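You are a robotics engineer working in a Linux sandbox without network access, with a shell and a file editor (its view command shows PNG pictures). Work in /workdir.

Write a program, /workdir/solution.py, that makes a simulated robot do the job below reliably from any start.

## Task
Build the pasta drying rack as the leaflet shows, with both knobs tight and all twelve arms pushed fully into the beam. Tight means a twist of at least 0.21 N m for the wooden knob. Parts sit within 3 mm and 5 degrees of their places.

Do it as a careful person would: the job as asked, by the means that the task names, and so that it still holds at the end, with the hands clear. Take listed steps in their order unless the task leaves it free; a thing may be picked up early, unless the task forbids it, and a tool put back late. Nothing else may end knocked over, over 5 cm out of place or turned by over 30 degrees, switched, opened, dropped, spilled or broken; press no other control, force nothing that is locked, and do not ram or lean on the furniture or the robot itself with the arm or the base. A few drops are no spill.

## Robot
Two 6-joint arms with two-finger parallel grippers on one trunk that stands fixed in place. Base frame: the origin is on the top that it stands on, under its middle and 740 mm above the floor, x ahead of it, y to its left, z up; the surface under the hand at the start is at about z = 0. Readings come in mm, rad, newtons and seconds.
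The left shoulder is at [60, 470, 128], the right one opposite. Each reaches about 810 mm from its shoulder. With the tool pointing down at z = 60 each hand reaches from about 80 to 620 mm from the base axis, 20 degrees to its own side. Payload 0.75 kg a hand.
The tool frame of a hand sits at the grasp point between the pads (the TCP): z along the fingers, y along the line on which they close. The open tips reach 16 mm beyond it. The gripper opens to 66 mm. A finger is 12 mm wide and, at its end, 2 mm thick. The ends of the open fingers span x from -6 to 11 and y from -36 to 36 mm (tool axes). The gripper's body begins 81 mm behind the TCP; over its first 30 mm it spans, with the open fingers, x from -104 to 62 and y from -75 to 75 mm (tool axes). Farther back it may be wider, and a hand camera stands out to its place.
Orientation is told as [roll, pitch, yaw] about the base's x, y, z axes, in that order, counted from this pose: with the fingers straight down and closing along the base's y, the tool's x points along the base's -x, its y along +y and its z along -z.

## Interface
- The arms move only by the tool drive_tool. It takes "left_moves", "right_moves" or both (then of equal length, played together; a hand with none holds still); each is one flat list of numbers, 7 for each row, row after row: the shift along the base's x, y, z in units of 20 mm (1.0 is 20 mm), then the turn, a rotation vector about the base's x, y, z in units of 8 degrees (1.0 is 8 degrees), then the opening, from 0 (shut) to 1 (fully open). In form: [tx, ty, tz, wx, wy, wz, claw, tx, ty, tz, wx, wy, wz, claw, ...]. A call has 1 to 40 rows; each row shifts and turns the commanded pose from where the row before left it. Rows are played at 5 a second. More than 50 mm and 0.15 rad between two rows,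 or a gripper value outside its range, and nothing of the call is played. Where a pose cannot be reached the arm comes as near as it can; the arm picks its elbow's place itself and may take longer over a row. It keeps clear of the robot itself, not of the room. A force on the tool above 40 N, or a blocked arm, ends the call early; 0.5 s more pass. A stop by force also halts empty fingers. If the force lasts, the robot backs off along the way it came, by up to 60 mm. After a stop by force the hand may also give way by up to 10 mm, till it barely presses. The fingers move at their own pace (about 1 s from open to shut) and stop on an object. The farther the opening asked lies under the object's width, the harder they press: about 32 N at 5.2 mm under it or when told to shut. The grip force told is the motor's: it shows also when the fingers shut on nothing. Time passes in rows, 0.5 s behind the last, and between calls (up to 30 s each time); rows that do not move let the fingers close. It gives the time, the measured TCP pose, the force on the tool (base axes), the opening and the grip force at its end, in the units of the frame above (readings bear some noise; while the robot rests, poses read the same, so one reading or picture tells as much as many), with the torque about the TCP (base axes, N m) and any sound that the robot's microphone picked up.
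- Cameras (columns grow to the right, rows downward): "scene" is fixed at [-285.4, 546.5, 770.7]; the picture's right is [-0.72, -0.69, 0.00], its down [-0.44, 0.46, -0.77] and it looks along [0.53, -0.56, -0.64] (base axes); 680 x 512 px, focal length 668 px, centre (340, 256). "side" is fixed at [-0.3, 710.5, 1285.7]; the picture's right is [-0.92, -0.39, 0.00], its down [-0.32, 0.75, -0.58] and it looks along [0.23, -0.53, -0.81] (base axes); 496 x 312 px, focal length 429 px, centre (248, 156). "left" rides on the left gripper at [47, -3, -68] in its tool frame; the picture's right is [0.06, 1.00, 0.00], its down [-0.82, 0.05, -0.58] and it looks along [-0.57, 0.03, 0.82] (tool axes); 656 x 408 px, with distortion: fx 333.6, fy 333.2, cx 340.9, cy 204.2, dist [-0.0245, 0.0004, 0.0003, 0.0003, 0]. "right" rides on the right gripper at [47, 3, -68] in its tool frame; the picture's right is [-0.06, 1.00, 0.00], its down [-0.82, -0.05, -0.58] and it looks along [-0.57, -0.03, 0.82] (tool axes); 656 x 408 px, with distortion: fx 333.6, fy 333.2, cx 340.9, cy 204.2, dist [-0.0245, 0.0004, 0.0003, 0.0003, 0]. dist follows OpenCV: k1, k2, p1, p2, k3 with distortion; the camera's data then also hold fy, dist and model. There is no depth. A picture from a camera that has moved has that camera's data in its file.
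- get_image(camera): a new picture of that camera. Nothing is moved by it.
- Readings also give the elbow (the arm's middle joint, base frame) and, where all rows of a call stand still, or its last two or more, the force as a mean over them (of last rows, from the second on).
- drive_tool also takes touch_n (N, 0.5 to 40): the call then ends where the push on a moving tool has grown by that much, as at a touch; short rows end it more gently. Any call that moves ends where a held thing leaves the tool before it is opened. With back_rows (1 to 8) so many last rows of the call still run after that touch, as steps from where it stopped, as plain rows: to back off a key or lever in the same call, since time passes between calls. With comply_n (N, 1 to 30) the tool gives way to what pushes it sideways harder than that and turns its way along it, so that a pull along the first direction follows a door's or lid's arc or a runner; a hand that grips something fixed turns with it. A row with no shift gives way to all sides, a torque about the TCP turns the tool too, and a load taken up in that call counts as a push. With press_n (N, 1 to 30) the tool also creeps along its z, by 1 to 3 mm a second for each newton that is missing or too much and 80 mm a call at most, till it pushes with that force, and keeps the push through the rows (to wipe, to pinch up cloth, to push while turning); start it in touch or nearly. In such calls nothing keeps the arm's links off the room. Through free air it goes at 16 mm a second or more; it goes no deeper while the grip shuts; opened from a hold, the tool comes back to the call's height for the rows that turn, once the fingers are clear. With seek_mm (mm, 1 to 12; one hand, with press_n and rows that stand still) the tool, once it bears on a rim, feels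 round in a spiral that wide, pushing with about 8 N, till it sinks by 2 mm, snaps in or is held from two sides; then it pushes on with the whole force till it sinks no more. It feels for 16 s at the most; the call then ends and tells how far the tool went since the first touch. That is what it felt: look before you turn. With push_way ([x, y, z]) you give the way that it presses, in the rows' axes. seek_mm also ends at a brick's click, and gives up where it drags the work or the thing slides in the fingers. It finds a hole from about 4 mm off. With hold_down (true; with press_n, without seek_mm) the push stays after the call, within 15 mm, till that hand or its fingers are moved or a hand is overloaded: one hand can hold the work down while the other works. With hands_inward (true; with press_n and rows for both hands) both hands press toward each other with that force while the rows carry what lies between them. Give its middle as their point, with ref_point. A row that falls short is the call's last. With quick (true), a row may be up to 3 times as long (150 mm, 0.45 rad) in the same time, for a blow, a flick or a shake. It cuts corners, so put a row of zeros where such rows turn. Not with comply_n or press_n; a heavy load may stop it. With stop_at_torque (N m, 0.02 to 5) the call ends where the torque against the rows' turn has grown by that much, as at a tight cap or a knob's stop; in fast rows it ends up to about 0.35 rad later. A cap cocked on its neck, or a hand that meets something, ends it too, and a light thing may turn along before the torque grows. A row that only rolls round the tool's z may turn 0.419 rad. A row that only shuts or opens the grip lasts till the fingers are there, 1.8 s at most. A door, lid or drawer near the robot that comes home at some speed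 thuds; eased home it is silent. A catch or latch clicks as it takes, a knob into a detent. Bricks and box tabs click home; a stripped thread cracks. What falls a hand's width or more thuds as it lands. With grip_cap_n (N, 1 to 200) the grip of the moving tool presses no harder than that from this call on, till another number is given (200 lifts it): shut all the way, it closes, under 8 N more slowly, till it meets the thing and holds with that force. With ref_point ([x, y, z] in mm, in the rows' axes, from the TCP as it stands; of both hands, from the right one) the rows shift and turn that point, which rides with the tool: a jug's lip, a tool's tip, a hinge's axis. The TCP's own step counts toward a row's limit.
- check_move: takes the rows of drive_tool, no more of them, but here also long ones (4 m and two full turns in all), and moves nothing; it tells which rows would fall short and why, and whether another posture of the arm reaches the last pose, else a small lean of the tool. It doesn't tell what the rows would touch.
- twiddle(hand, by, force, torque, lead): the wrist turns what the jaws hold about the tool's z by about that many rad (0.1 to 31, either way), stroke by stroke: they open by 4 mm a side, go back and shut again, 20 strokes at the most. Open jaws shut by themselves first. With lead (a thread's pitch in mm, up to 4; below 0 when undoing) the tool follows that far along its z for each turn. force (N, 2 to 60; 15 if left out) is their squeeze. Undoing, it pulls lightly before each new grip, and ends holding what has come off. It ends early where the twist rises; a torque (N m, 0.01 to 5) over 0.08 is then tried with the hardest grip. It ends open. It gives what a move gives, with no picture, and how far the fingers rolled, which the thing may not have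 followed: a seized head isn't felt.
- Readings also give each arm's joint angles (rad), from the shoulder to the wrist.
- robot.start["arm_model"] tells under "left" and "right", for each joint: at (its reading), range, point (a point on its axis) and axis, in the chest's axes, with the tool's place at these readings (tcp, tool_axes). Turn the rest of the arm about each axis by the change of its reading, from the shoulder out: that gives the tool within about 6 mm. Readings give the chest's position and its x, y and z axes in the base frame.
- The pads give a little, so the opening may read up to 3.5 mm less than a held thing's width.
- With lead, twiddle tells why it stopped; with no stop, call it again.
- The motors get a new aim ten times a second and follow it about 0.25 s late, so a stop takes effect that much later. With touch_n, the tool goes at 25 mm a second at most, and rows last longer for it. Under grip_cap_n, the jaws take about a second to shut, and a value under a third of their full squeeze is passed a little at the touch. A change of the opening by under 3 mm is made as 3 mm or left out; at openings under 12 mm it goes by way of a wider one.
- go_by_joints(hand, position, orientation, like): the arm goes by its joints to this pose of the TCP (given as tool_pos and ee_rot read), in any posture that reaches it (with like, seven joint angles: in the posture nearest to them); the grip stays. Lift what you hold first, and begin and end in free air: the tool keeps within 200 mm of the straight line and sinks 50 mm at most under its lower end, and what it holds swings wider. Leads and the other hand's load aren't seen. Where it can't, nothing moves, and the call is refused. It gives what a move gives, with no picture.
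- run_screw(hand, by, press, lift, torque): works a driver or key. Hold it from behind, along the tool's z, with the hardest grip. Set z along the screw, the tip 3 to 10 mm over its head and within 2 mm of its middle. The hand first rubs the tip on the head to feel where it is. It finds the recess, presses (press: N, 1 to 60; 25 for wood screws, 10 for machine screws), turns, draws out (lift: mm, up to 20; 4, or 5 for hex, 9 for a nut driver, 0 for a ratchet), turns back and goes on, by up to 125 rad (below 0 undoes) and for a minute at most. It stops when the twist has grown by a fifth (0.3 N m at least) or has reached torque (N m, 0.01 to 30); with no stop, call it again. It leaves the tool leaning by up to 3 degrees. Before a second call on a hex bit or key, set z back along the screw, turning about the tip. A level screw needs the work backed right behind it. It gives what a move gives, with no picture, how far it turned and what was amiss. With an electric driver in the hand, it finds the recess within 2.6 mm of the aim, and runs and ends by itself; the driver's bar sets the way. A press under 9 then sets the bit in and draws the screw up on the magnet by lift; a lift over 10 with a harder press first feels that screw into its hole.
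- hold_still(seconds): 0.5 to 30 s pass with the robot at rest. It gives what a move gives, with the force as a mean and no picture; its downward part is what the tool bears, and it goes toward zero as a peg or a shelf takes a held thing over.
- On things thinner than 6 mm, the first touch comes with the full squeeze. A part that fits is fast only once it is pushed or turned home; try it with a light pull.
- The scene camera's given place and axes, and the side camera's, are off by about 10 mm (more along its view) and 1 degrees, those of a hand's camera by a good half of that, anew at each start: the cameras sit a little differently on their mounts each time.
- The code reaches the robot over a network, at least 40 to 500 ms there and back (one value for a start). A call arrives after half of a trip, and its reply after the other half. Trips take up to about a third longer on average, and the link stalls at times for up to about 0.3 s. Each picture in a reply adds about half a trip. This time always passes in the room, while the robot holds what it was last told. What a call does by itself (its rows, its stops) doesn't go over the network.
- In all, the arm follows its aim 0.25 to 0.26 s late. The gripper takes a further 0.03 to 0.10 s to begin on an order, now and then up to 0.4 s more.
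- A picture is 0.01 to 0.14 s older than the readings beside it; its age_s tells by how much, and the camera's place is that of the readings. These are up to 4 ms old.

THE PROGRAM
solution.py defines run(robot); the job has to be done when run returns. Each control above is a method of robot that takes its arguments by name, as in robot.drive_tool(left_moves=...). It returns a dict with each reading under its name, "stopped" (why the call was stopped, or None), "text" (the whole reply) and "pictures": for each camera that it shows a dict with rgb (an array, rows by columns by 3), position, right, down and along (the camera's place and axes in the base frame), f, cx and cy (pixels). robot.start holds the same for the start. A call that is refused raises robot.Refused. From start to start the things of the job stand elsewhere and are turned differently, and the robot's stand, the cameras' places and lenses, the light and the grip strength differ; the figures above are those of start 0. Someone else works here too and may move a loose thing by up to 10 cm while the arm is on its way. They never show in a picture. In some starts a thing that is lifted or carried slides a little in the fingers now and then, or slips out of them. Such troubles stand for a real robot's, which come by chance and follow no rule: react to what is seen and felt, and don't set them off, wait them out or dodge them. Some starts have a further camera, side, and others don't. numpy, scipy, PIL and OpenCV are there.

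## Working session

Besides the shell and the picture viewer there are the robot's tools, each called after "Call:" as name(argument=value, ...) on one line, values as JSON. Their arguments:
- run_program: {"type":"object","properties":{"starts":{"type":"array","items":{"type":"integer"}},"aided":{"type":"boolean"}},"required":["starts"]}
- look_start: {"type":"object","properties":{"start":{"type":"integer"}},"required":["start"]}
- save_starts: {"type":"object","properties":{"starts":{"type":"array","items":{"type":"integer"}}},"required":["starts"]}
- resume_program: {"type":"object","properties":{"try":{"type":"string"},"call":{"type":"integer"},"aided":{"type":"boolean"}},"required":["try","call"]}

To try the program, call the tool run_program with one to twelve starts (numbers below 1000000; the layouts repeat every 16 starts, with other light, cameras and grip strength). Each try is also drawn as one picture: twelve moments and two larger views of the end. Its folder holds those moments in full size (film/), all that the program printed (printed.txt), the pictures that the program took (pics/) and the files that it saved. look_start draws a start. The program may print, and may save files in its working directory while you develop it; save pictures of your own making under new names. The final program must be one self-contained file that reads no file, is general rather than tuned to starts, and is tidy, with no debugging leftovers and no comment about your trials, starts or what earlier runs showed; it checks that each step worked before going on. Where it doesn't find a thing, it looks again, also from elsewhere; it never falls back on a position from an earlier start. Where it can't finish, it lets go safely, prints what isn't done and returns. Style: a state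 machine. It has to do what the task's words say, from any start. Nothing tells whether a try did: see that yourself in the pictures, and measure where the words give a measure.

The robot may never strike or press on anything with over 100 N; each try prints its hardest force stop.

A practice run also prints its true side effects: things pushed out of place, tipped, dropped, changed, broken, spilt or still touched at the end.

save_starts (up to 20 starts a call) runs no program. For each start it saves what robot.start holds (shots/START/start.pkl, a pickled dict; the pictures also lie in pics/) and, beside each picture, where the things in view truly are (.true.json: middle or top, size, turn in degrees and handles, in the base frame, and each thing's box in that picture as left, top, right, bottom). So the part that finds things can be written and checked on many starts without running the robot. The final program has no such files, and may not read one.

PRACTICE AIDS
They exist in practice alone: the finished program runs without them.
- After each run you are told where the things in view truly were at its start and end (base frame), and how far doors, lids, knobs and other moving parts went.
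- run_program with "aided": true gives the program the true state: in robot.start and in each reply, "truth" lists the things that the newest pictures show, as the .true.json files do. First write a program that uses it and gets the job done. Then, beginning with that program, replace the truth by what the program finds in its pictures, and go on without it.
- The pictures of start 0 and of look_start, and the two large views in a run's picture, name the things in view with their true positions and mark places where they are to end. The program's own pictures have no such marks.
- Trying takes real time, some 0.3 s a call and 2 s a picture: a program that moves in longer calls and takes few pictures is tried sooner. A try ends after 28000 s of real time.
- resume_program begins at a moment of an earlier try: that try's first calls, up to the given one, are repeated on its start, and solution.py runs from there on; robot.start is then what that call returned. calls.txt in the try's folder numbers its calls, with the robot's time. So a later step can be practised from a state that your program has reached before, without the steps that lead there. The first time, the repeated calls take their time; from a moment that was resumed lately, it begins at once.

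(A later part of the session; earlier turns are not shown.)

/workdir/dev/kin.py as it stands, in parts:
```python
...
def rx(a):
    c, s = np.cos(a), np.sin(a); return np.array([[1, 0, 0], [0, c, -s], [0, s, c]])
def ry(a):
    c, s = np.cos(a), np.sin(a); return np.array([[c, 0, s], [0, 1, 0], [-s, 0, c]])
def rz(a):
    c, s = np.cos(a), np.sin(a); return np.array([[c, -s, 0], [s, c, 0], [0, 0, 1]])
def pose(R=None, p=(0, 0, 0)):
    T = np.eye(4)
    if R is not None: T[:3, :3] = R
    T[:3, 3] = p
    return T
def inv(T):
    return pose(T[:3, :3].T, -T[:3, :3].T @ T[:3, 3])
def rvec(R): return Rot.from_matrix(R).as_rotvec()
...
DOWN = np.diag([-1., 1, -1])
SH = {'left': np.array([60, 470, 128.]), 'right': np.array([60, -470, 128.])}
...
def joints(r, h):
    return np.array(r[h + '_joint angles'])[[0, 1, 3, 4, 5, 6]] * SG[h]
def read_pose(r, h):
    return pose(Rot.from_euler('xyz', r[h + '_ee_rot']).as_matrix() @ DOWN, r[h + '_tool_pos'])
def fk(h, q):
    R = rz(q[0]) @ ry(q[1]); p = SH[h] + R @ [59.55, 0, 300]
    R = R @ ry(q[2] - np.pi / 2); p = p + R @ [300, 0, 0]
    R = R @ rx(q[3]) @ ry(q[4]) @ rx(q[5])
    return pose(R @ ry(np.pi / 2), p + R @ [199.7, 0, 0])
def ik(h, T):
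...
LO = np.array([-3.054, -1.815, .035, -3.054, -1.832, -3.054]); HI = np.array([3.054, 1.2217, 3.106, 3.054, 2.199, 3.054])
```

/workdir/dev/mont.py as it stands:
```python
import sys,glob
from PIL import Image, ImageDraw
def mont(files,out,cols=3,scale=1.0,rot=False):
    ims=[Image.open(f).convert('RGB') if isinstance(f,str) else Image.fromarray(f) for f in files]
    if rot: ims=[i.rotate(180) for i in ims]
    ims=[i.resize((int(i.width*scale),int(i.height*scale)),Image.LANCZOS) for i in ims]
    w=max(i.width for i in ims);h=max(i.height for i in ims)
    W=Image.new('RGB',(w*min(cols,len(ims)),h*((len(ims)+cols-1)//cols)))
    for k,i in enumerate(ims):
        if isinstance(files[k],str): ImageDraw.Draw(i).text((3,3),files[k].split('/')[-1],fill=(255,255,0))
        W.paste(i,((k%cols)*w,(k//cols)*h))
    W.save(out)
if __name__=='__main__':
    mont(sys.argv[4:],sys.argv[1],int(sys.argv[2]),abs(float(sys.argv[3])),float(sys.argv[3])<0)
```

View /workdir/tmp/a.png

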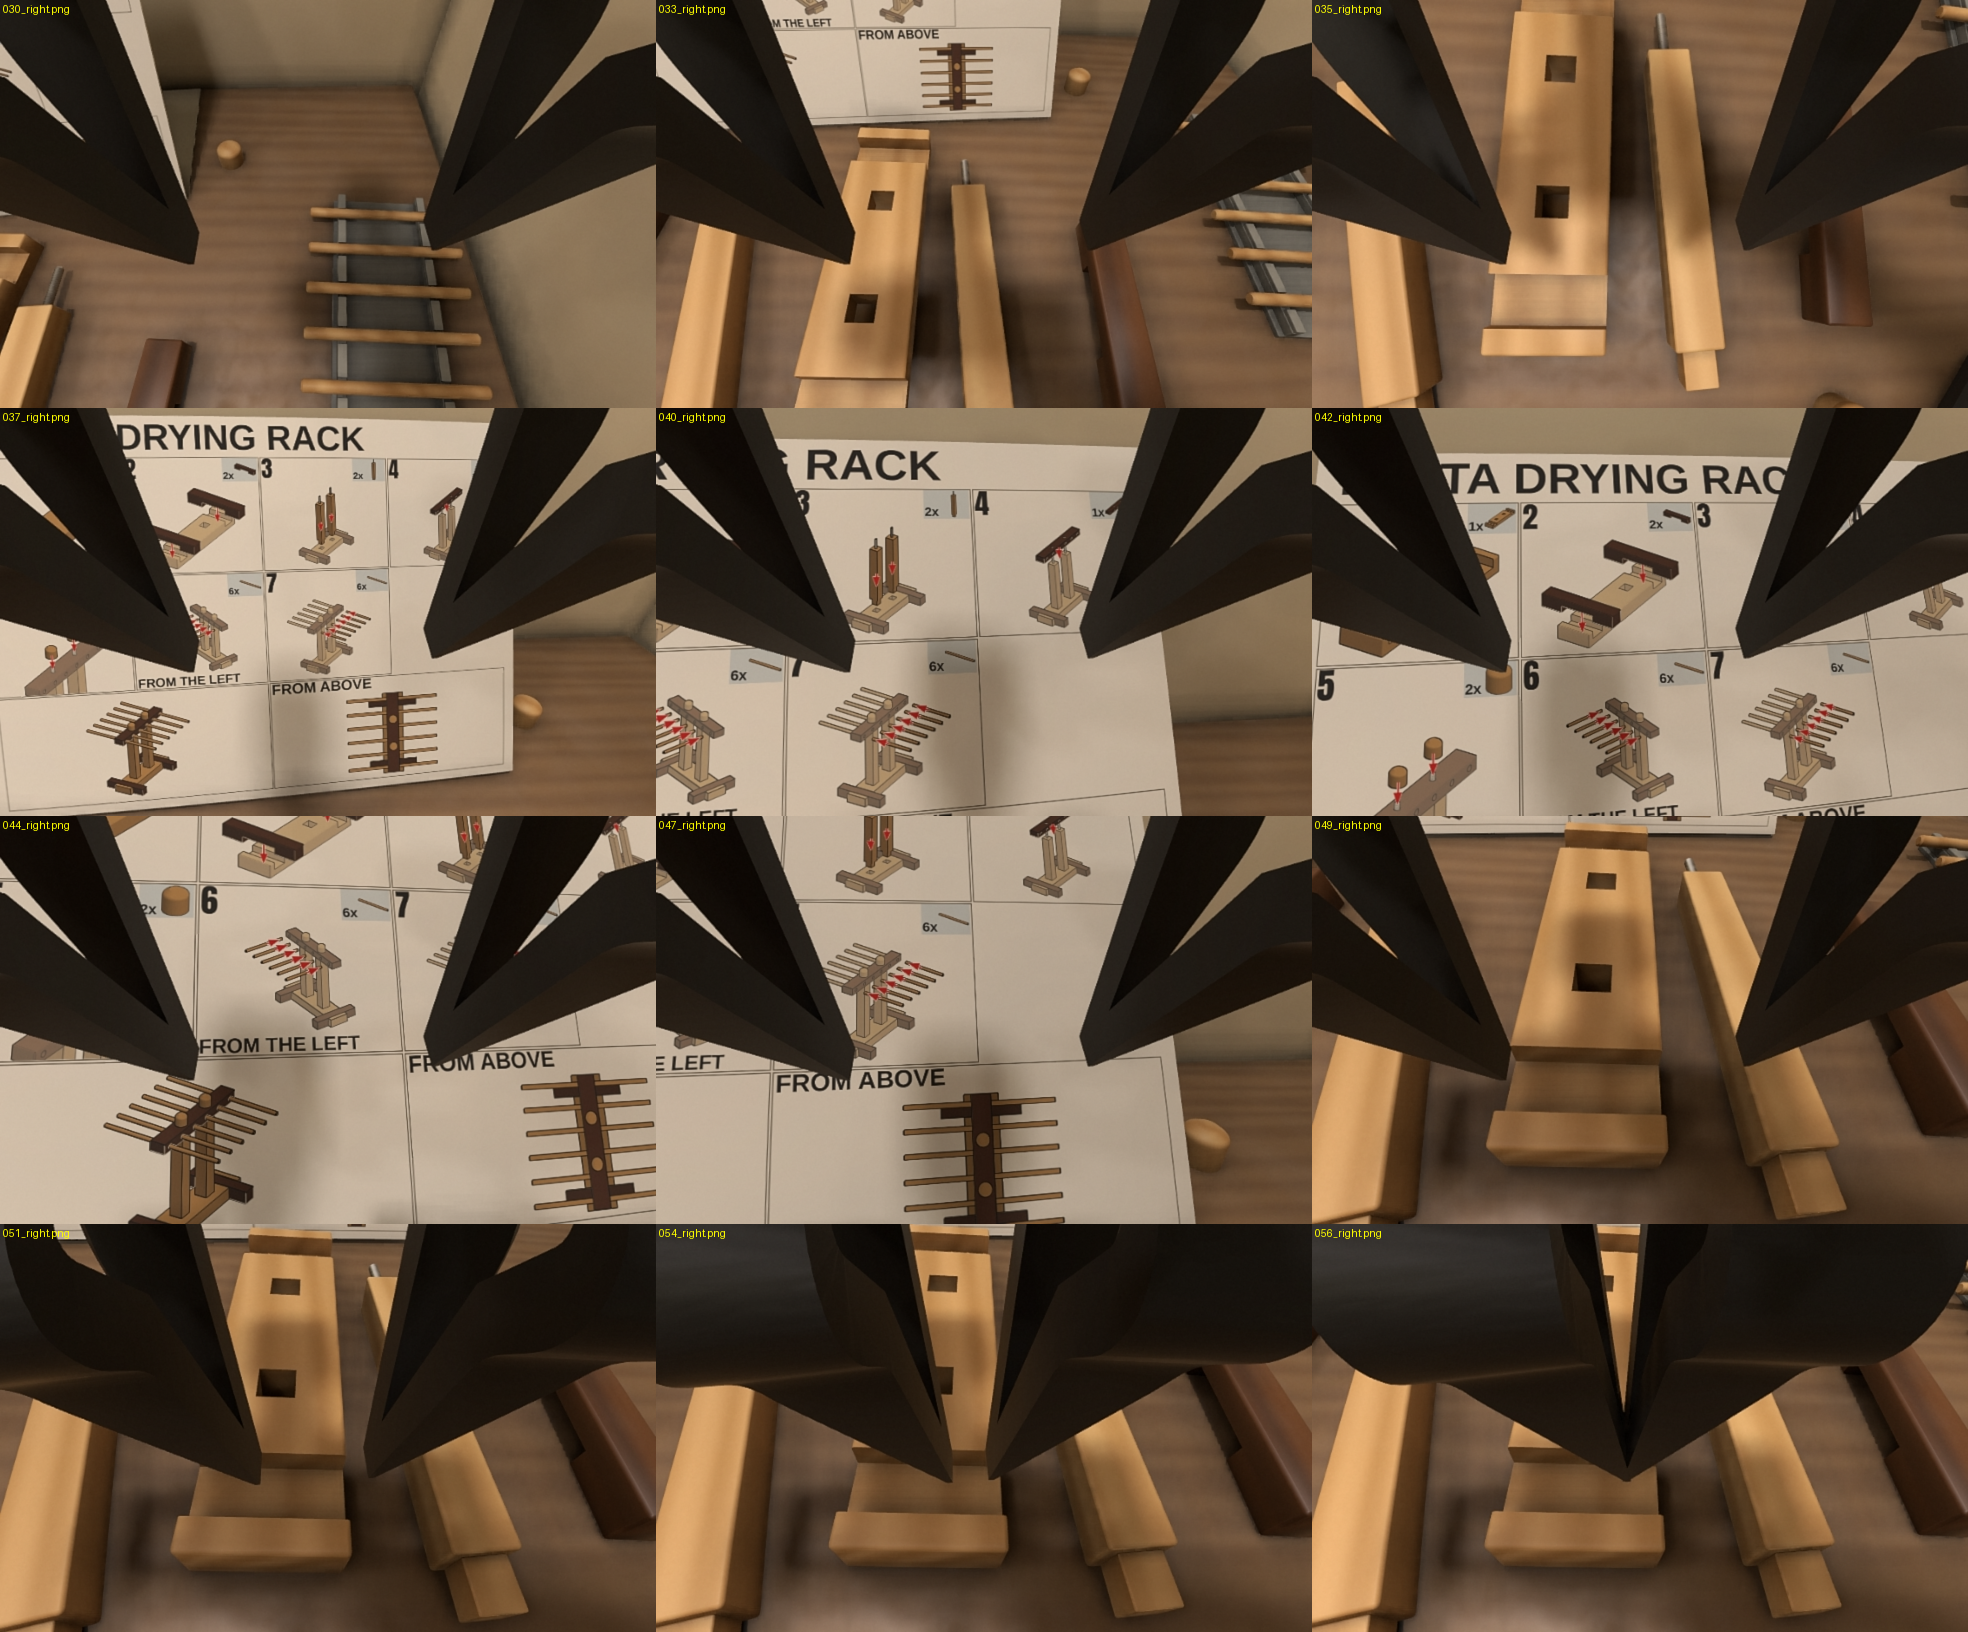

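```bash
cd /workdir; python3 dev/mont.py tmp/a.png 4 -0.7 $(for s in 1 2 3 4 5 6 7 8; do echo shots/$s/pics/000_left.png shots/$s/pics/000_right.png; done); cd dev; python3 -c "
from kin import *
import pickle
for s in range(8):
  d=pickle.load(open(f'../shots/{s}/start.pkl','rb'))
  for h in SH:
    T=read_pose(d,h);p=d['pictures'][h]
    C=pose(np.array([p['right'],p['down'],p['along']]).T,p['position'])
    M=inv(T)@C
    print(s,h,np.round(M[:3,3],1),np.round(rvec(M[:3,:3]),4),p['f'],p['fy'],p['cx'],p['cy'],p['dist'][:2],d[h+'_ee_rot'])
"
```

```text
0 left [ 47.   -2.3 -68. ] [-0.4899 -0.4615  1.4602] 333.6 333.2 340.9 204.2 [-0.0245  0.0004] [0.002, 0.014, 0.0]
0 right [ 47.4   3.3 -68.9] [-0.4691 -0.4982  1.5759] 333.6 333.2 340.9 204.2 [-0.0245  0.0004] [-0.002, 0.012, 0.0]
1 left [ 47.   -3.6 -67.5] [-0.488  -0.4637  1.4585] 333.6 333.2 340.9 204.2 [-0.0245  0.0004] [0.004, 0.016, -0.004]
1 right [ 46.6   2.4 -69.1] [-0.4663 -0.4979  1.5743] 333.6 333.2 340.9 204.2 [-0.0245  0.0004] [-0.003, 0.01, 0.002]
2 left [ 47.6  -2.5 -67.6] [-0.4899 -0.4607  1.4588] 333.6 333.2 340.9 204.2 [-0.0245  0.0004] [0.0, 0.014, 0.0]
2 right [ 47.6   3.2 -69. ] [-0.4693 -0.497   1.5747] 333.6 333.2 340.9 204.2 [-0.0245  0.0004] [-0.004, 0.011, 0.0]
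3 left [ 47.6  -2.5 -67.5] [-0.4906 -0.4599  1.4603] 333.6 333.2 340.9 204.2 [-0.0245  0.0004] [0.004, 0.016, 0.0]
3 right [ 48.    2.8 -69. ] [-0.4696 -0.4956  1.5764] 333.6 333.2 340.9 204.2 [-0.0245  0.0004] [0.001, 0.012, -0.003]
4 left [ 46.8  -2.9 -67.7] [-0.4905 -0.4607  1.4573] 333.6 333.2 340.9 204.2 [-0.0245  0.0004] [0.0, 0.014, 0.0]
4 right [ 46.7   2.6 -69.1] [-0.4694 -0.4973  1.5718] 333.6 333.2 340.9 204.2 [-0.0245  0.0004] [-0.005, 0.011, 0.001]
5 left [ 47.8  -2.2 -67.6] [-0.4903 -0.4598  1.4604] 333.6 333.2 340.9 204.2 [-0.0245  0.0004] [-0.002, 0.014, 0.0]
5 right [ 47.9   3.3 -69. ] [-0.4689 -0.4976  1.5741] 333.6 333.2 340.9 204.2 [-0.0245  0.0004] [-0.005, 0.012, 0.002]
6 left [ 46.9  -2.3 -68.1] [-0.4895 -0.4632  1.4601] 333.6 333.2 340.9 204.2 [-0.0245  0.0004] [0.002, 0.016, 0.0]
6 right [ 47.4   3.2 -68.8] [-0.4686 -0.4985  1.5762] 333.6 333.2 340.9 204.2 [-0.0245  0.0004] [-0.007, 0.01, 0.002]
7 left [ 47.5  -2.1 -67.6] [-0.4894 -0.4594  1.4585] 333.6 333.2 340.9 204.2 [-0.0245  0.0004] [0.004, 0.014, -0.005]
7 right [ 48.2   3.2 -69.1] [-0.4681 -0.4957  1.575 ] 333.6 333.2 340.9 204.2 [-0.0245  0.0004] [-0.002, 0.01, 0.005]
```

View /workdir/tmp/a.png

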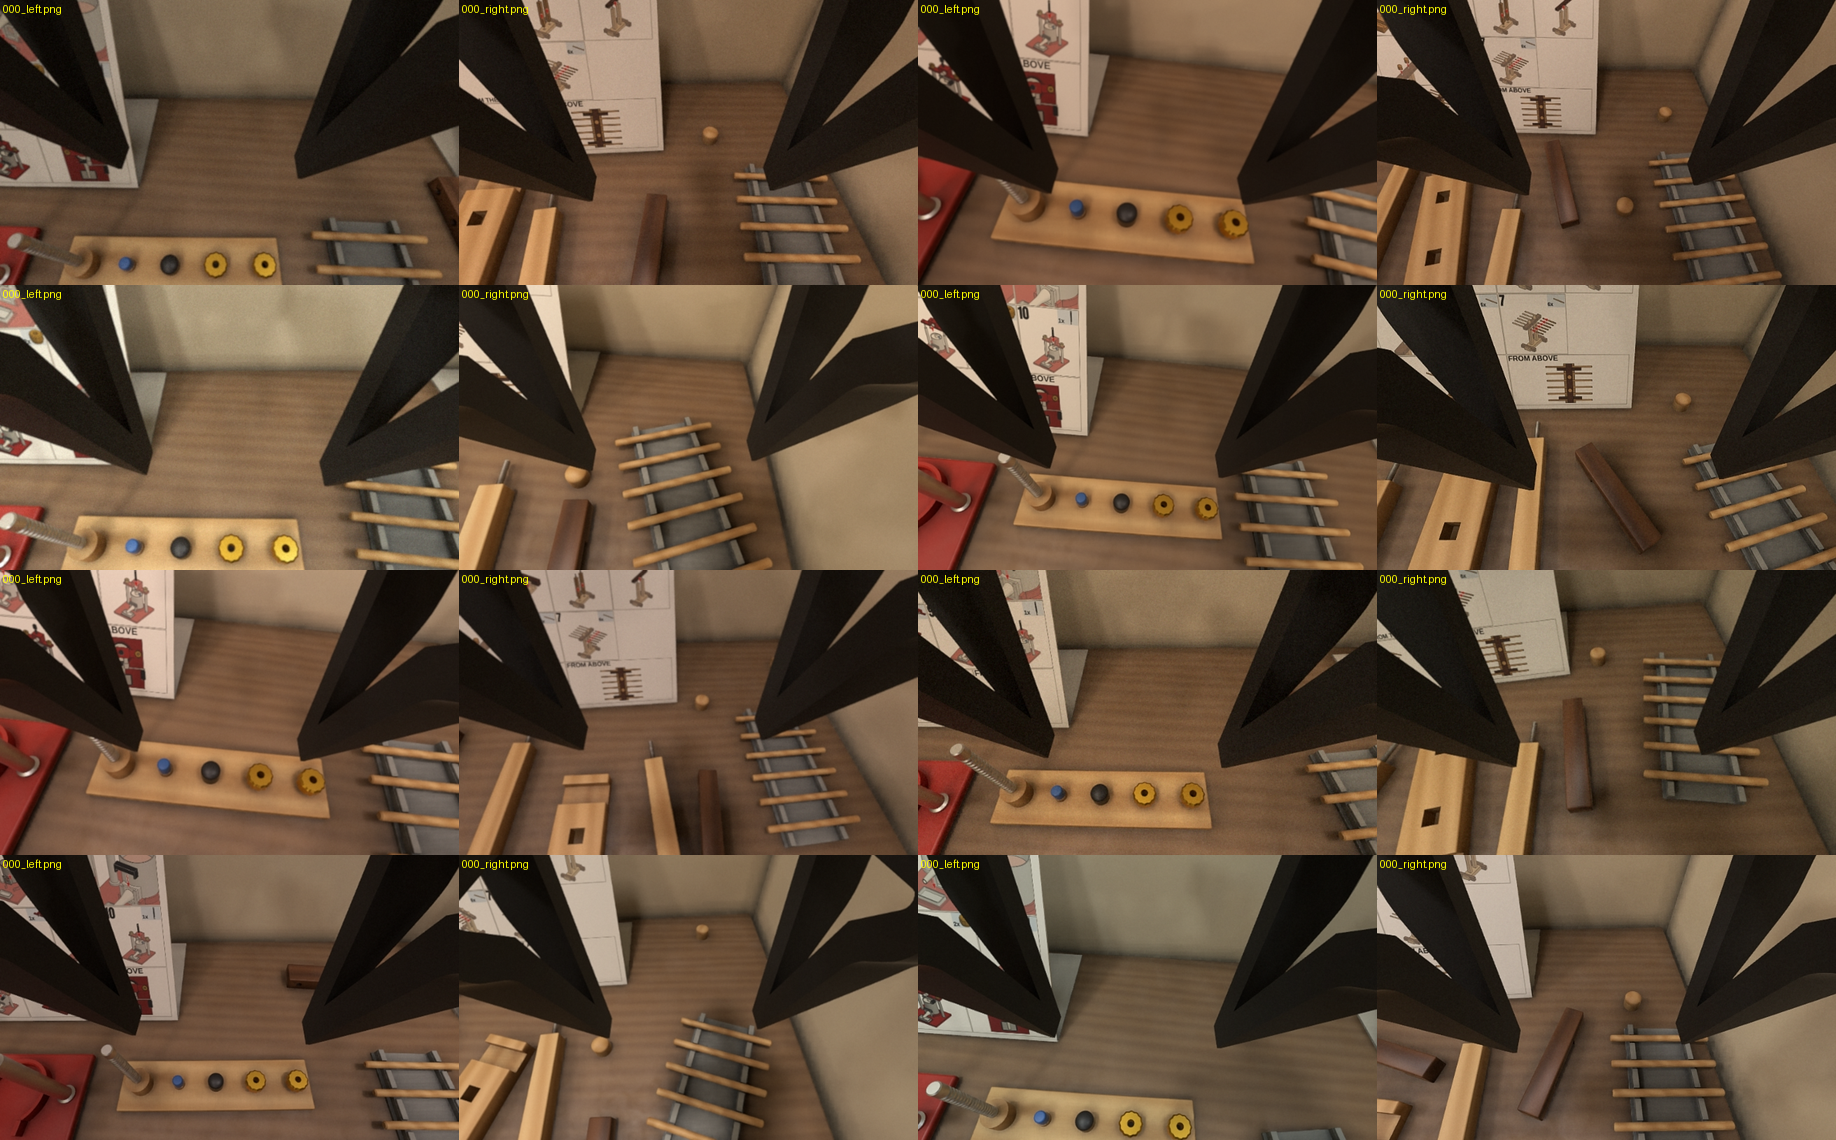

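```bash
cd /workdir/dev; cat > t.py <<'EOF'
import pickle, numpy as np
def hit(p,u,v,z=0):
    d=p['along']+p['right']*(u-p['cx'])/p['f']+p['down']*(v-p['cy'])/p['f']
    return np.round(p['position']+d*(z-p['position'][2])/d[2])
P=lambda s:pickle.load(open(f'../shots/{s}/start.pkl','rb'))['pictures']['scene']
for s,pts in {0:[(207,284),(362,184),(141,241),(390,110)],1:[(226,279),(373,156),(157,235),(390,61)],2:[(245,279),(366,168),(172,242),(349,92)],3:[(211,307),(358,184),(144,259),(388,105)],6:[(194,249),(320,117)],8:[(150,263),(283,153),(88,225),(312,63)],9:[(243,258),(367,160),(186,216),(383,72)],10:[(287,300),(365,227),(250,276),(360,178)],11:[(197,298),(330,207),(137,260),(344,137)],12:[(217,271),(369,191),(160,236),(385,130)],15:[(279,226),(430,151),(236,178),(466,66)]}.items():
    p=P(s);print(s,[hit(p,*x)[:2].tolist() for x in pts])
EOF
python3 t.py
cat > e2.py <<'EOF'
import pickle, time, cv2
class Rec:
    def __init__(s, robot):
        s.robot = robot; s.log = []; s.last = robot.start
        s.add('start', {}, robot.start, 0)
    def add(s, n, kw, r, dt):
        e = {k: v for k, v in r.items() if k != 'pictures'}
        e['pictures'] = {c: dict(p, rgb=cv2.imencode('.png', p['rgb'])[1]) for c, p in r.get('pictures', {}).items()}
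        s.log.append((n, kw, e, dt))
    def call(s, n, **kw):
        t = time.time()
        r = getattr(s.robot, n)(**kw)
        s.add(n, kw, r, time.time() - t)
        if 'left_tool_pos' in r: s.last = r
        return r
    def save(s):
        pickle.dump(s.log, open('log.pkl', 'wb'))
HP = np.array([[x, y, z] for x in (-110, 65) for y in (-78, 78) for z in (-81, -200)] + [[0, 40, 16], [0, -40, 16]], float)
def ok(h, q):
    T = fk(h, q); P = HP @ T[:3, :3].T + T[:3, 3]
    return (q > LO + .1).all() and (q < HI - .1).all() and q[2] > .5 and q[4] > .25 and P[:, 2].min() > 65 and (P[:, 0] < 470 + .5 * np.minimum(P[:, 2], 300)).all() and P[:, 1].min() > -620 and (np.hypot(P[:, 0], P[:, 1]) > 100).all() and not ((P[:, 1] > 400) & (P[:, 2] < 190)).any()
def run(robot):
    R = Rec(robot)
    cmd = {h: read_pose(robot.start, h) for h in SH}
    cq = {h: joints(robot.start, h) for h in SH}
    def go(h, q, claw=1):
        n = 2
        while True:
            Ts = [cmd[h]] + [fk(h, cq[h] + (q - cq[h]) * (i + 1) / n) for i in range(n)]
            rows = np.array([np.r_[(b[:3, 3] - a[:3, 3]) / 20, np.degrees(rvec(b[:3, :3] @ a[:3, :3].T)) / 8, claw] for a, b in zip(Ts, Ts[1:])] + [[0] * 6 + [claw]])
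            if np.linalg.norm(rows[:, :3], axis=1).max() < 2 and np.linalg.norm(rows[:, 3:6], axis=1).max() < 1.03: break
            n += 1
        for k in range(0, len(rows), 40):
            r = R.call('drive_tool', **{h + '_moves': rows[k:k + 40].ravel().tolist()})
            if r['stopped']: print(r['stopped'])
        cmd[h] = Ts[-1]; cq[h] = q
        print(h, np.round(q, 2), np.round(np.degrees(joints(r, h) - q), 2), r[h + '_ft_force'])
    tr = robot.start['truth']
    rng = np.random.default_rng(int(tr[0]['centre'][0]))
    try:
        for h in ('right', 'left'):
            q0 = cq[h].copy()
            go(h, ik(h, pose(DOWN, [330, SH[h][1] * .7, 330]))[0])
            for k in range(30):
                name = ['rack base', 'rack base', 'rack post', 'rack beam', 'cross foot'][k % 5]
                c = [t for t in tr if t['name'] == name]
                for it in range(3000):
                    tgt = np.array(c[rng.integers(len(c))]['centre']) + rng.normal(0, 25, 3) * [1, .5, 0]
                    Rm = rz(rng.uniform(-3.14, 3.14)) @ ry(rng.uniform(-.7, 1.2)) @ rx(rng.normal(0, .3)) @ DOWN
                    cam = np.array([47, 0, -68.]); d = np.array([-.38, 0, .92])
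                    T = pose(Rm, tgt - Rm @ (cam + d * rng.uniform(150, 330)))
                    s = ik(h, T)
                    if s and all(ok(h, cq[h] + (s[0] - cq[h]) * a) for a in np.linspace(1, .1, 12)): break
                else: continue
                go(h, s[0], [1, 1, .6, 1, .45, 1, .15][k % 7]); R.call('get_image', camera=h)
                if k % 6 == 0: R.call('get_image', camera='scene')
            go(h, ik(h, pose(DOWN, [330, SH[h][1] * .5, 330]))[0])
            go(h, ik(h, pose(DOWN, [330, SH[h][1], 330]))[0])
    finally:
        R.save()
EOF
cat kin.py e2.py > ../solution.py
```

```text
0 [[473.0, 84.0], [490.0, -331.0], [658.0, 95.0], [661.0, -623.0]]
1 [[477.0, 83.0], [481.0, -344.0], [654.0, 101.0], [663.0, -628.0]]
2 [[552.0, -5.0], [532.0, -436.0], [743.0, -10.0], [743.0, -713.0]]
3 [[481.0, 99.0], [509.0, -327.0], [663.0, 102.0], [651.0, -609.0]]
6 [[548.0, 83.0], [563.0, -351.0]]
8 [[537.0, 61.0], [534.0, -362.0], [723.0, 61.0], [714.0, -717.0]]
9 [[524.0, 68.0], [528.0, -340.0], [709.0, 78.0], [722.0, -619.0]]
10 [[498.0, 19.0], [493.0, -397.0], [648.0, -11.0], [659.0, -648.0]]
11 [[517.0, 43.0], [502.0, -354.0], [703.0, 47.0], [677.0, -628.0]]
12 [[511.0, 26.0], [508.0, -383.0], [684.0, 34.0], [689.0, -643.0]]
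15 [[563.0, 29.0], [550.0, -396.0], [742.0, 39.0], [746.0, -687.0]]
```

Call:
run_program(starts=[1,3,6,12], aided=true)

```text
start 1: the program ran to its end; ended at 223 s after 139 calls; force stops 1, the hardest at 40 N; side effects: none; picture: runs/003_start1/film.png
truly, at the start (base frame, mm): rack base middle [335.0, -86.0, 15.0], turned -89.0 degrees; cross foot middle [145.0, -4.0, 15.0], turned -90.0 degrees; rack post middle [326.0, 20.0, 15.0], turned -101.0 degrees; cross foot middle [326.0, -317.0, 15.0], turned -8.0 degrees; rack post middle [301.0, -182.0, 15.0], turned -85.0 degrees; rack beam middle [371.0, 123.0, 13.0], turned -92.0 degrees; drying arm middle [221.0, 281.0, 19.0], turned -93.0 degrees; drying arm middle [260.0, 279.0, 19.0], turned -93.0 degrees; drying arm middle [300.0, 277.0, 19.0], turned -93.0 degrees; drying arm middle [340.0, 275.0, 19.0], turned -93.0 degrees; drying arm middle [380.0, 274.0, 19.0], turned -93.0 degrees; drying arm middle [420.0, 272.0, 19.0], turned -93.0 degrees; drying arm middle [228.0, -506.0, 19.0], turned -95.0 degrees; drying arm middle [268.0, -510.0, 19.0], turned -95.0 degrees; drying arm middle [307.0, -514.0, 19.0], turned -95.0 degrees; drying arm middle [347.0, -517.0, 19.0], turned -95.0 degrees
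truly, at the end (base frame, mm): rack base middle [329.0, -125.0, 15.0], turned -87.0 degrees; cross foot middle [145.0, -4.0, 15.0], turned -90.0 degrees; rack post middle [298.0, -76.0, 15.0], turned -87.0 degrees; cross foot middle [326.0, -317.0, 15.0], turned -8.0 degrees; rack post middle [301.0, -182.0, 15.0], turned -85.0 degrees; rack beam middle [418.0, -23.0, 13.0], turned -82.0 degrees; drying arm middle [221.0, 281.0, 19.0], turned -93.0 degrees; drying arm middle [260.0, 279.0, 19.0], turned -93.0 degrees; drying arm middle [300.0, 277.0, 19.0], turned -93.0 degrees; drying arm middle [340.0, 275.0, 19.0], turned -93.0 degrees; drying arm middle [380.0, 274.0, 19.0], turned -93.0 degrees; drying arm middle [420.0, 272.0, 19.0], turned -93.0 degrees; drying arm middle [228.0, -506.0, 19.0], turned -95.0 degrees; drying arm middle [268.0, -510.0, 19.0], turned -95.0 degrees; drying arm middle [307.0, -514.0, 19.0], turned -95.0 degrees; drying arm middle [347.0, -517.0, 19.0], turned -95.0 degrees
94  0.3   1.11  0.37  1.68  1.46] [ 26.68  -5.2   11.04 -42.84  29.31 -95.57] [-10.4, 5.2, -6.7]
left [-0.98  0.95  0.66 -0.94  0.82 -2.17] [  -4.04  -54.04   98.26 -121.02   -9.21  139.07] [-3.5, 9.4, 0.6]
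left [-0.85  0.81  0.84 -0.64  1.3  -1.63] [ 26.05 -48.85  91.18 -52.38 -15.51  88.5 ] [-0.6, -1.9, -6.4]
left [-0.91  0.37  1.53 -0.43  0.83  0.33] [ 29.95 -15.97  25.11 -12.57  45.64  52.17] [0.1, -0.6, -7.3]
left [-1.27  0.82  0.69  0.3   1.84  2.54] [-18.75 -44.67  81.79  27.12 -11.19 -13.69] [-0.5, -10.3, -1.3]
left [-0.76  0.47  0.98  0.03  1.78  1.63] [  8.58 -25.43  40.92  28.58  10.74  30.13] [-7.1, 5.5, -3.9]
left [-1.17  0.48  1.23 -0.56  1.55 -0.99] [ 30.13 -48.37  72.99 -28.69   1.94  55.69] [8.0, -2.6, 0.6]
left [-1.14  0.59  0.73 -0.07  1.41 -2.17] [ 10.04 -70.87  93.56 -21.99 -55.72  42.68] [0.9, 1.0, -5.0]
left [-1.36  0.6   1.27  0.62  1.03 -1.38] [ 25.77 -54.31  66.87 -69.07 -23.34  90.76] [-5.4, 5.9, -2.3]
left [-1.19  0.77  0.78  0.28  1.76 -0.28] [ 24.19 -40.99  62.14 -27.69  -3.9   35.96] [-7.6, 6.9, -2.7]
left [-1.07  0.01  2.09  0.62  0.7   1.39] [ -6.51 -27.88  27.02  11.    41.2    5.74] [4.0, -7.7, 0.5]
left [-0.96 -0.07  1.86 -0.38  1.18  1.23] [ 13.92 -21.58  16.59  15.55  44.72  29.45] [-5.2, 4.0, -5.8]
left [-0.74  0.17  1.82 -0.74  0.88  0.91] [30.09 -9.93 11.82 12.95 53.96 40.46] [-8.4, 2.8, -1.7]
left [-1.01  0.29  1.48 -0.05  0.95  1.38] [  4.23 -23.48  23.57  14.12  36.83  16.91] [1.2, 0.1, -5.4]
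left [-1.29  0.56  1.29  0.49  1.34  1.91] [-14.49 -25.61  52.34  18.19  16.81 -13.58] [0.6, -1.0, 2.5]
left [-0.71  0.46  1.32 -0.18  1.57  0.5 ] [ 26.99 -11.03  26.33   6.21  26.37  44.36] [-8.8, 2.7, -1.3]
left [-0.88 -0.17  2.19 -1.11  0.85 -1.45] [ 78.97 -22.87  32.32   5.01  65.45  92.98] [7.6, 1.6, -0.2]
left [-1.06  0.25  1.78 -0.44  0.62  0.13] [ 24.17 -23.26  23.08  -2.17  39.71  72.65] [-5.2, 5.2, -1.3]
left [-1.32  0.43  1.29  0.3   1.19 -0.13] [  8.62 -29.2   34.42 -10.41  20.14  58.98] [-2.5, 9.5, -3.9]
left [-0.85  0.62  0.71 -0.12  1.69  2.44] [  2.39 -51.2   70.58  28.59 -28.79  35.61] [5.2, -8.4, 4.9]
left [-0.65  0.38  1.45 -0.33  1.43 -0.65] [36.44 -9.73 24.8  -6.57 22.64 76.27] [13.0, -0.3, -0.8]
left [-0.82  0.47  1.18 -0.51  1.66  1.64] [  3.36 -32.01  39.1   29.45   5.53  47.84] [7.8, -7.8, 3.8]
left [-0.72  0.06  1.15 -0.    1.93 -0.72] [ 14.45  -5.17  28.46   0.4   14.84 135.52] [-8.3, 3.3, -6.0]
left [ 0.   -0.24  1.49  0.    1.9   0.  ] [ 14.21   7.87  14.34  25.78   6.01 140.2 ] [10.3, 1.9, 4.7]

start 3: the program ran to its end; ended at 282 s after 137 calls; force stops 3, the hardest at 52 N; side effects: none; picture: runs/003_start3/film.png
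truly, at the start (base frame, mm): rack base middle [288.0, -143.0, 15.0], turned -83.0 degrees; cross foot middle [117.0, 91.0, 15.0], turned 86.0 degrees; rack post middle [314.0, 33.0, 15.0], turned -95.0 degrees; cross foot middle [298.0, -363.0, 15.0], turned 3.0 degrees; rack post middle [303.0, -261.0, 15.0], turned -84.0 degrees; rack beam middle [333.0, 116.0, 13.0], turned -93.0 degrees; drying arm middle [297.0, 268.0, 19.0], turned -96.0 degrees; drying arm middle [337.0, 264.0, 19.0], turned -96.0 degrees; drying arm middle [377.0, 259.0, 19.0], turned -96.0 degrees; drying arm middle [416.0, 255.0, 19.0], turned -96.0 degrees; drying arm middle [456.0, 250.0, 19.0], turned -96.0 degrees; drying arm middle [496.0, 246.0, 19.0], turned -96.0 degrees; drying arm middle [294.0, -519.0, 19.0], turned -74.0 degrees; drying arm middle [332.0, -508.0, 19.0], turned -74.0 degrees; drying arm middle [371.0, -497.0, 19.0], turned -74.0 degrees; drying arm middle [409.0, -486.0, 19.0], turned -74.0 degrees
truly, at the end (base frame, mm): rack base middle [381.0, -240.0, 15.0], turned -48.0 degrees; cross foot middle [117.0, 91.0, 15.0], turned 86.0 degrees; rack post middle [314.0, 33.0, 15.0], turned -95.0 degrees; cross foot middle [341.0, -385.0, 15.0], turned 30.0 degrees; rack post middle [357.0, -341.0, 15.0], turned -60.0 degrees; rack beam middle [333.0, 116.0, 13.0], turned -93.0 degrees; drying arm middle [297.0, 268.0, 19.0], turned -96.0 degrees; drying arm middle [337.0, 264.0, 19.0], turned -96.0 degrees; drying arm middle [377.0, 259.0, 19.0], turned -96.0 degrees; drying arm middle [416.0, 255.0, 19.0], turned -96.0 degrees; drying arm middle [456.0, 250.0, 19.0], turned -96.0 degrees; drying arm middle [496.0, 246.0, 19.0], turned -96.0 degrees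; drying arm middle [360.0, -506.0, 19.0], turned -57.0 degrees; drying arm middle [391.0, -551.0, 13.0], turned -96.0 degrees; drying arm middle [433.0, -474.0, 19.0], turned -73.0 degrees; drying arm middle [467.0, -447.0, 19.0], turned -69.0 degrees
 -14.1, 0.1]
left [-0.84  0.35  1.35 -0.12  1.31  1.19] [ 0.31  0.27  0.2  -0.88  0.5   0.26] [-5.1, 6.1, -2.3]
left [-0.79 -0.01  2.16 -0.48  0.6  -2.28] [-0.16  1.19 -0.9   1.95  1.58 -1.88] [8.9, -8.0, -2.1]
left [-0.94  0.69  1.   -0.34  2.04  1.65] [ 0.45  0.25  0.34 -0.64  0.35 -0.68] [-11.2, 14.1, -2.5]
left [-0.81  0.54  1.31 -1.07  1.14 -1.5 ] [-0.26  1.97 -1.03  1.91  0.66 -1.5 ] [12.7, -14.5, -1.0]
left [-1.39  0.89  0.61  0.35  1.49 -1.35] [-0.33 -0.12  1.32  0.28 -0.05 -0.32] [-5.0, 25.4, -4.0]
left [-0.69  0.62  1.04 -0.48  1.84  0.52] [ 0.18  1.83 -0.4  -0.03 -0.4  -0.32] [16.7, -14.3, -0.3]
left [-1.04  0.37  1.4  -0.02  1.51 -0.93] [-0.16  1.45 -0.41  0.57  0.4  -0.03] [8.0, -15.2, 1.2]
left [-0.85  0.32  1.5  -0.47  1.56  2.41] [-0.06  1.76 -0.69  0.21  1.02 -0.42] [6.5, -9.5, -1.8]
left [-1.25  0.36  1.64  0.    0.33 -2.51] [-0.08  0.12 -0.7   1.47  1.86 -1.61] [1.1, -0.4, 5.1]
left [-0.98  0.27  1.59 -0.62  0.55 -2.81] [ 0.11  1.56 -0.05  1.99  1.63 -1.59] [0.6, -2.2, -6.1]
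left [-1.21  0.38  1.48  0.38  1.25  0.6 ] [ 0.35 -0.37  0.95 -0.92 -0.27  0.45] [-5.0, 12.7, -1.2]
left [-0.92  0.48  1.37  0.12  1.27  1.89] [ 0.31  0.07  0.49 -0.63  0.72  0.31] [-8.1, 12.7, -1.8]
left [-0.8  -0.05  1.92 -0.7   1.27 -2.1 ] [-0.34  1.13 -1.12  1.23  1.15 -1.04] [8.1, -9.2, 0.3]
left [-1.3   0.86  0.65  0.08  1.36  2.1 ] [ 0.28  0.66 -0.38 -1.11  1.64  0.32] [-7.0, 24.2, -5.1]
left [-1.11  0.52  1.24 -0.28  1.04  0.14] [ 0.14  1.29  0.65 -0.11 -0.18  0.47] [9.3, -18.1, 0.1]
left [-1.19  0.23  1.75  0.43  0.84  2.37] [ 0.32  1.54 -0.95 -1.29  1.63  1.14] [6.1, -14.4, -1.1]
left [-0.69  0.13  1.49 -0.45  1.67 -0.62] [-0.25  0.95  0.33  0.91  0.07 -0.17] [2.3, -1.7, -5.8]
left [-0.52  0.03  2.05 -0.65  1.38  1.75] [ 0.39  0.82 -0.19 -0.08  0.93 -0.09] [10.6, -5.8, -1.2]
left [-1.07  0.32  1.31 -0.26  1.15 -0.1 ] [-0.04 -0.41  1.38 -0.29 -0.28  0.25] [-5.7, 10.1, -3.0]
left [-0.98  0.53  1.34 -0.55  0.86  1.6 ] [ 0.11 -0.04  0.07 -0.39  0.44  0.31] [-2.0, 0.9, 2.8]
left [-1.17  0.83  0.55  0.06  1.82 -2.05] [-0.07  1.19 -1.07  0.47  1.47  0.22] [-9.5, 21.8, -5.8]
left [-0.67  0.61  0.75 -0.35  1.91 -1.36] [ 0.05  1.85 -0.9   0.81  0.7  -0.63] [20.3, -16.1, 5.6]
left [-1.02 -0.05  1.94 -0.61  1.27 -0.88] [-0.02  0.49 -0.13  1.22  0.47 -1.15] [7.2, -10.5, 1.8]
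left [-0.72  0.06  1.15 -0.    1.93 -0.72] [-0.16 -0.41  1.01  0.11 -0.23 -0.05] [-8.2, 7.3, -9.5]
left [ 0.   -0.24  1.49  0.    1.9   0.  ] [ 0.29  0.7  -1.07  0.11  0.68  0.29] [10.5, -0.2, 9.5]

start 6: the program ran to its end; ended at 299 s after 136 calls; force stops 0; side effects: none; picture: runs/003_start6/film.png
truly, at the start (base frame, mm): rack base middle [363.0, -162.0, 15.0], turned -82.0 degrees; cross foot middle [583.0, 211.0, 15.0], turned 84.0 degrees; rack post middle [314.0, -27.0, 15.0], turned -109.0 degrees; cross foot middle [398.0, -340.0, 15.0], turned -177.0 degrees; rack post middle [317.0, -272.0, 15.0], turned -93.0 degrees; rack beam middle [128.0, 134.0, 13.0], turned -174.0 degrees; drying arm middle [282.0, 164.0, 19.0], turned -84.0 degrees; drying arm middle [322.0, 168.0, 19.0], turned -84.0 degrees; drying arm middle [362.0, 172.0, 19.0], turned -84.0 degrees; drying arm middle [402.0, 176.0, 19.0], turned -84.0 degrees; drying arm middle [441.0, 180.0, 19.0], turned -84.0 degrees; drying arm middle [481.0, 184.0, 19.0], turned -84.0 degrees; drying arm middle [345.0, -502.0, 19.0], turned -99.0 degrees; drying arm middle [385.0, -508.0, 19.0], turned -99.0 degrees; drying arm middle [425.0, -514.0, 19.0], turned -99.0 degrees; drying arm middle [464.0, -520.0, 19.0], turned -99.0 degrees
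truly, at the end (base frame, mm): rack base middle [363.0, -162.0, 15.0], turned -82.0 degrees; cross foot middle [583.0, 211.0, 15.0], turned 84.0 degrees; rack post middle [314.0, -27.0, 15.0], turned -109.0 degrees; cross foot middle [398.0, -340.0, 15.0], turned -177.0 degrees; rack post middle [317.0, -272.0, 15.0], turned -93.0 degrees; rack beam middle [128.0, 134.0, 13.0], turned -174.0 degrees; drying arm middle [282.0, 164.0, 19.0], turned -84.0 degrees; drying arm middle [322.0, 168.0, 19.0], turned -84.0 degrees; drying arm middle [362.0, 172.0, 19.0], turned -84.0 degrees; drying arm middle [402.0, 176.0, 19.0], turned -84.0 degrees; drying arm middle [441.0, 180.0, 19.0], turned -84.0 degrees; drying arm middle [481.0, 184.0, 19.0], turned -84.0 degrees; drying arm middle [345.0, -502.0, 19.0], turned -99.0 degrees; drying arm middle [385.0, -508.0, 19.0], turned -99.0 degrees; drying arm middle [425.0, -514.0, 19.0], turned -99.0 degrees; drying arm middle [464.0, -520.0, 19.0], turned -99.0 degrees
.4, -24.5, 4.5]
left [-0.93  0.07  1.66 -0.16  1.17  0.37] [-0.11  0.82 -0.39 -0.22  0.16  0.43] [7.6, -10.8, 1.5]
left [-0.82  0.4   1.31 -0.61  1.89 -1.52] [-0.62  0.06 -0.33  1.11  0.55 -0.36] [-10.5, 10.5, -4.7]
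left [-0.33  0.12  1.78 -0.5   0.76 -0.45] [-0.5   1.03 -0.22  1.31 -0.03 -1.7 ] [13.6, -4.4, -0.1]
left [-1.34  0.74  0.82  0.56  1.14  1.79] [ 0.2   0.48 -0.44 -1.58  1.1   1.12] [-5.2, 21.2, -3.6]
left [-1.21  0.54  1.4   0.69  0.43  2.53] [-0.23  1.96 -1.28 -2.74  2.21  2.71] [5.4, -16.2, -3.6]
left [-1.14  0.64  0.89  0.08  1.56 -1.39] [-0.48  0.38  0.11  0.98  0.46 -0.06] [-8.1, 18.6, -5.8]
left [-1.09 -0.27  1.82 -0.02  1.61  0.44] [ 0.17  0.56 -0.94 -0.59  0.54  0.2 ] [3.8, -8.4, 3.5]
left [-0.71  0.29  1.51  0.61  0.99  1.69] [ 0.24  0.16 -0.03 -1.85  1.46  1.37] [-9.5, 8.3, -3.0]
left [-1.39  0.66  1.04  0.91  1.05  1.86] [ 0.11  0.66 -1.29 -2.04  1.66  2.17] [-2.9, 11.2, -0.5]
left [-0.94  0.61  0.96 -0.34  1.27  0.78] [ 0.31  2.04  0.2  -0.27  0.41  0.42] [1.2, -1.1, -6.2]
left [-0.79  0.33  1.52 -0.48  1.18  1.02] [ 0.31  1.6  -0.92 -0.2   1.06 -0.05] [11.7, -10.8, -0.5]
left [-0.91  0.78  0.97 -0.31  2.04  2.06] [ 0.43  0.85 -0.7  -0.83  1.52 -0.48] [-12.6, 15.4, -1.9]
left [-0.71  0.4   1.04  0.37  1.33  2.87] [ 0.16  3.32 -3.68 -0.52  3.17  0.88] [12.0, -11.5, 3.6]
left [-0.8   0.59  1.01 -0.81  1.2  -1.43] [-0.17  0.44 -0.43  1.74  0.56 -1.55] [-2.8, 4.3, 0.3]
left [-1.03  0.62  1.15 -0.26  0.93  0.46] [ 0.33 -0.12  0.39 -0.65 -0.24  0.58] [1.9, -3.8, 3.7]
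left [-1.09  0.59  1.08 -0.    1.34  1.97] [ 0.5   1.59 -0.47 -0.72  1.4   0.5 ] [-4.3, 6.5, -5.4]
left [-0.77  0.28  1.55 -0.39  1.66  2.04] [ 0.39  2.4  -2.33 -0.42  2.   -0.13] [9.7, -9.0, 0.0]
left [-0.65  0.11  1.95  0.98  0.42  2.23] [-0.15  1.72 -1.74 -4.04  1.82  4.1 ] [9.8, -8.4, -1.3]
left [-1.18  0.64  1.21  0.24  0.65 -0.51] [ 0.27  0.09  1.11 -0.09 -0.62  0.56] [-5.3, 13.7, -0.8]
left [-1.16  0.66  1.18  0.08  0.72  0.04] [ 0.15  0.01  1.18 -0.76 -0.7   0.92] [-7.2, 15.2, -1.0]
left [-0.89  0.15  1.74 -0.32  0.92  1.35] [ 0.94  1.39 -0.69 -1.12  1.24  1.67] [8.3, -11.4, -0.1]
left [-0.81 -0.22  1.93 -0.34  1.29  2.49] [ 0.22  1.7  -2.13 -0.04  2.03 -0.13] [7.3, -8.6, 2.9]
left [-0.75  0.2   1.55  0.61  1.08  1.55] [ 0.33  0.58 -1.03 -1.75  1.38  1.9 ] [-8.3, 7.1, -3.0]
left [-0.72  0.06  1.15 -0.    1.93 -0.72] [-0.05  1.53 -0.65  0.4   0.46  0.41] [0.7, -0.1, -7.1]
left [ 0.   -0.24  1.49  0.    1.9   0.  ] [-0.29  1.56 -1.76 -0.11  0.39 -0.4 ] [8.5, -0.1, 6.6]

start 12: the program ran to its end; ended at 282 s after 136 calls; force stops 0; side effects: none; picture: runs/003_start12/film.png
truly, at the start (base frame, mm): rack base middle [303.0, -198.0, 15.0], turned 107.0 degrees; cross foot middle [229.0, 72.0, 15.0], turned 23.0 degrees; rack post middle [341.0, -39.0, 15.0], turned -88.0 degrees; cross foot middle [271.0, -369.0, 15.0], turned 4.0 degrees; rack post middle [379.0, -308.0, 15.0], turned -90.0 degrees; rack beam middle [110.0, 93.0, 13.0], turned -2.0 degrees; drying arm middle [337.0, 228.0, 19.0], turned -100.0 degrees; drying arm middle [376.0, 221.0, 19.0], turned -100.0 degrees; drying arm middle [415.0, 214.0, 19.0], turned -100.0 degrees; drying arm middle [455.0, 207.0, 19.0], turned -100.0 degrees; drying arm middle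 [494.0, 200.0, 19.0], turned -100.0 degrees; drying arm middle [533.0, 192.0, 19.0], turned -100.0 degrees; drying arm middle [413.0, -527.0, 19.0], turned -98.0 degrees; drying arm middle [452.0, -533.0, 19.0], turned -98.0 degrees; drying arm middle [492.0, -539.0, 19.0], turned -98.0 degrees; drying arm middle [531.0, -544.0, 19.0], turned -98.0 degrees
truly, at the end (base frame, mm): rack base middle [303.0, -198.0, 15.0], turned 107.0 degrees; cross foot middle [229.0, 72.0, 15.0], turned 23.0 degrees; rack post middle [341.0, -39.0, 15.0], turned -88.0 degrees; cross foot middle [271.0, -369.0, 15.0], turned 4.0 degrees; rack post middle [379.0, -308.0, 15.0], turned -90.0 degrees; rack beam middle [110.0, 93.0, 13.0], turned -2.0 degrees; drying arm middle [337.0, 228.0, 19.0], turned -100.0 degrees; drying arm middle [376.0, 221.0, 19.0], turned -100.0 degrees; drying arm middle [415.0, 214.0, 19.0], turned -100.0 degrees; drying arm middle [455.0, 207.0, 19.0], turned -100.0 degrees; drying arm middle [494.0, 200.0, 19.0], turned -100.0 degrees; drying arm middle [533.0, 192.0, 19.0], turned -100.0 degrees; drying arm middle [413.0, -527.0, 19.0], turned -98.0 degrees; drying arm middle [452.0, -533.0, 19.0], turned -98.0 degrees; drying arm middle [492.0, -539.0, 19.0], turned -98.0 degrees; drying arm middle [531.0, -544.0, 19.0], turned -98.0 degrees
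-15.3, -1.5]
left [-0.93  0.35  1.33 -0.28  0.99 -2.23] [-0.26  1.93 -0.53  1.02  1.7  -0.71] [0.0, 0.4, -7.5]
left [-1.02  0.44  1.54 -0.64  1.64 -1.59] [-0.3   0.27 -1.17  0.91  0.57 -1.05] [0.9, -1.0, 3.5]
left [-0.98  0.35  1.25 -0.11  1.46  2.89] [ 0.11  2.23 -0.61 -0.52  1.92  0.35] [2.4, -4.5, -3.7]
left [-1.35  0.5   1.48  0.98  0.36  2.42] [-0.09 -0.09 -0.52 -3.75  1.62  3.7 ] [-0.4, -1.3, 3.2]
left [-1.24  0.51  1.44  0.1   0.32  2.92] [-0.1  -0.08  0.34 -0.41  1.89  0.93] [-3.1, 9.8, 0.4]
left [-0.6   0.59  0.98 -0.49  1.58  1.52] [ 0.33 -0.07  0.86 -0.16  0.3   0.25] [-15.4, 11.4, -4.9]
left [-0.99  0.28  1.46 -0.57  1.68 -1.71] [-0.12  1.21 -0.51  0.83  0.58 -0.16] [6.6, -10.7, -0.3]
left [-0.99  0.49  1.37 -0.29  1.42  1.76] [ 0.13 -0.32  1.21 -0.89  0.48  0.18] [-7.9, 11.8, -0.4]
left [-1.09  0.58  1.05 -0.19  1.12  0.13] [ 0.06 -1.03  2.92 -0.06 -1.02  0.51] [-6.7, 14.2, -2.9]
left [-0.91  0.41  1.4  -0.99  0.83 -1.66] [-0.33  1.41 -0.27  2.11  0.84 -1.14] [10.6, -15.0, 1.2]
left [-0.64  0.33  1.44 -0.83  1.09 -1.86] [ 0.08  1.22 -0.63  1.43  0.96 -0.9 ] [13.0, -9.6, 0.1]
left [-0.79  0.32  1.56 -0.49  1.6   2.25] [ 0.24  0.78  0.15 -0.55  0.21  0.04] [7.3, -7.9, 0.4]
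left [-0.6   0.46  1.52 -0.84  1.53 -1.76] [-0.49 -0.06  0.26  1.16  0.72 -0.06] [-10.6, 7.1, 0.0]
left [-1.13  0.79  0.87 -0.39  0.93 -2.69] [-0.16  0.49  0.18  0.28  1.7  -0.02] [-8.0, 18.8, -0.6]
left [-0.84  0.72  1.01 -1.06  1.09 -1.81] [ 0.24  1.57  0.46  1.43  0.08 -0.47] [15.1, -17.1, -1.2]
left [-1.05  0.36  1.13 -0.03  1.31  2.6 ] [ 0.27  2.03 -0.94 -0.7   1.67  0.2 ] [9.0, -15.6, 3.8]
left [-1.15  0.33  1.39 -0.49  1.64 -1.75] [-0.23  1.35 -0.52  1.06  0.85 -0.25] [7.5, -14.0, 1.4]
left [-0.91  0.36  1.27 -0.38  1.67 -1.42] [-0.57 -0.1   0.35  0.66  0.48 -0.89] [-8.9, 11.6, -5.1]
left [-1.28  0.56  1.12  0.16  0.74 -2.75] [-0.09  0.28 -0.16 -0.34  2.46  0.35] [-5.6, 16.7, -1.7]
left [-1.12  0.55  1.21 -0.21  0.88  0.9 ] [-0.03  1.1   1.09 -0.54 -0.57  0.59] [5.1, -10.7, -2.3]
left [-1.18  0.65  1.05  0.15  1.35  0.07] [ 0.11 -0.5   1.83 -0.01 -0.79  0.44] [-6.6, 17.4, -3.2]
left [-1.1   0.2   1.54 -0.3   1.41  2.69] [-0.08  1.74 -0.99 -0.24  1.25 -0.07] [6.0, -14.2, -0.2]
left [-0.78  0.65  0.65 -0.32  1.91  2.64] [ 0.33 -0.04  0.77 -0.19  0.72  0.4 ] [-16.9, 15.5, -8.8]
left [-0.72  0.06  1.15 -0.    1.93 -0.72] [-0.39  0.79 -0.08  0.52  0.28  0.24] [10.0, -11.3, 9.0]
left [ 0.   -0.24  1.49  0.    1.9   0.  ] [-0.    0.7  -0.9   0.17  0.62 -0.  ] [10.2, 0.0, 8.2]
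```

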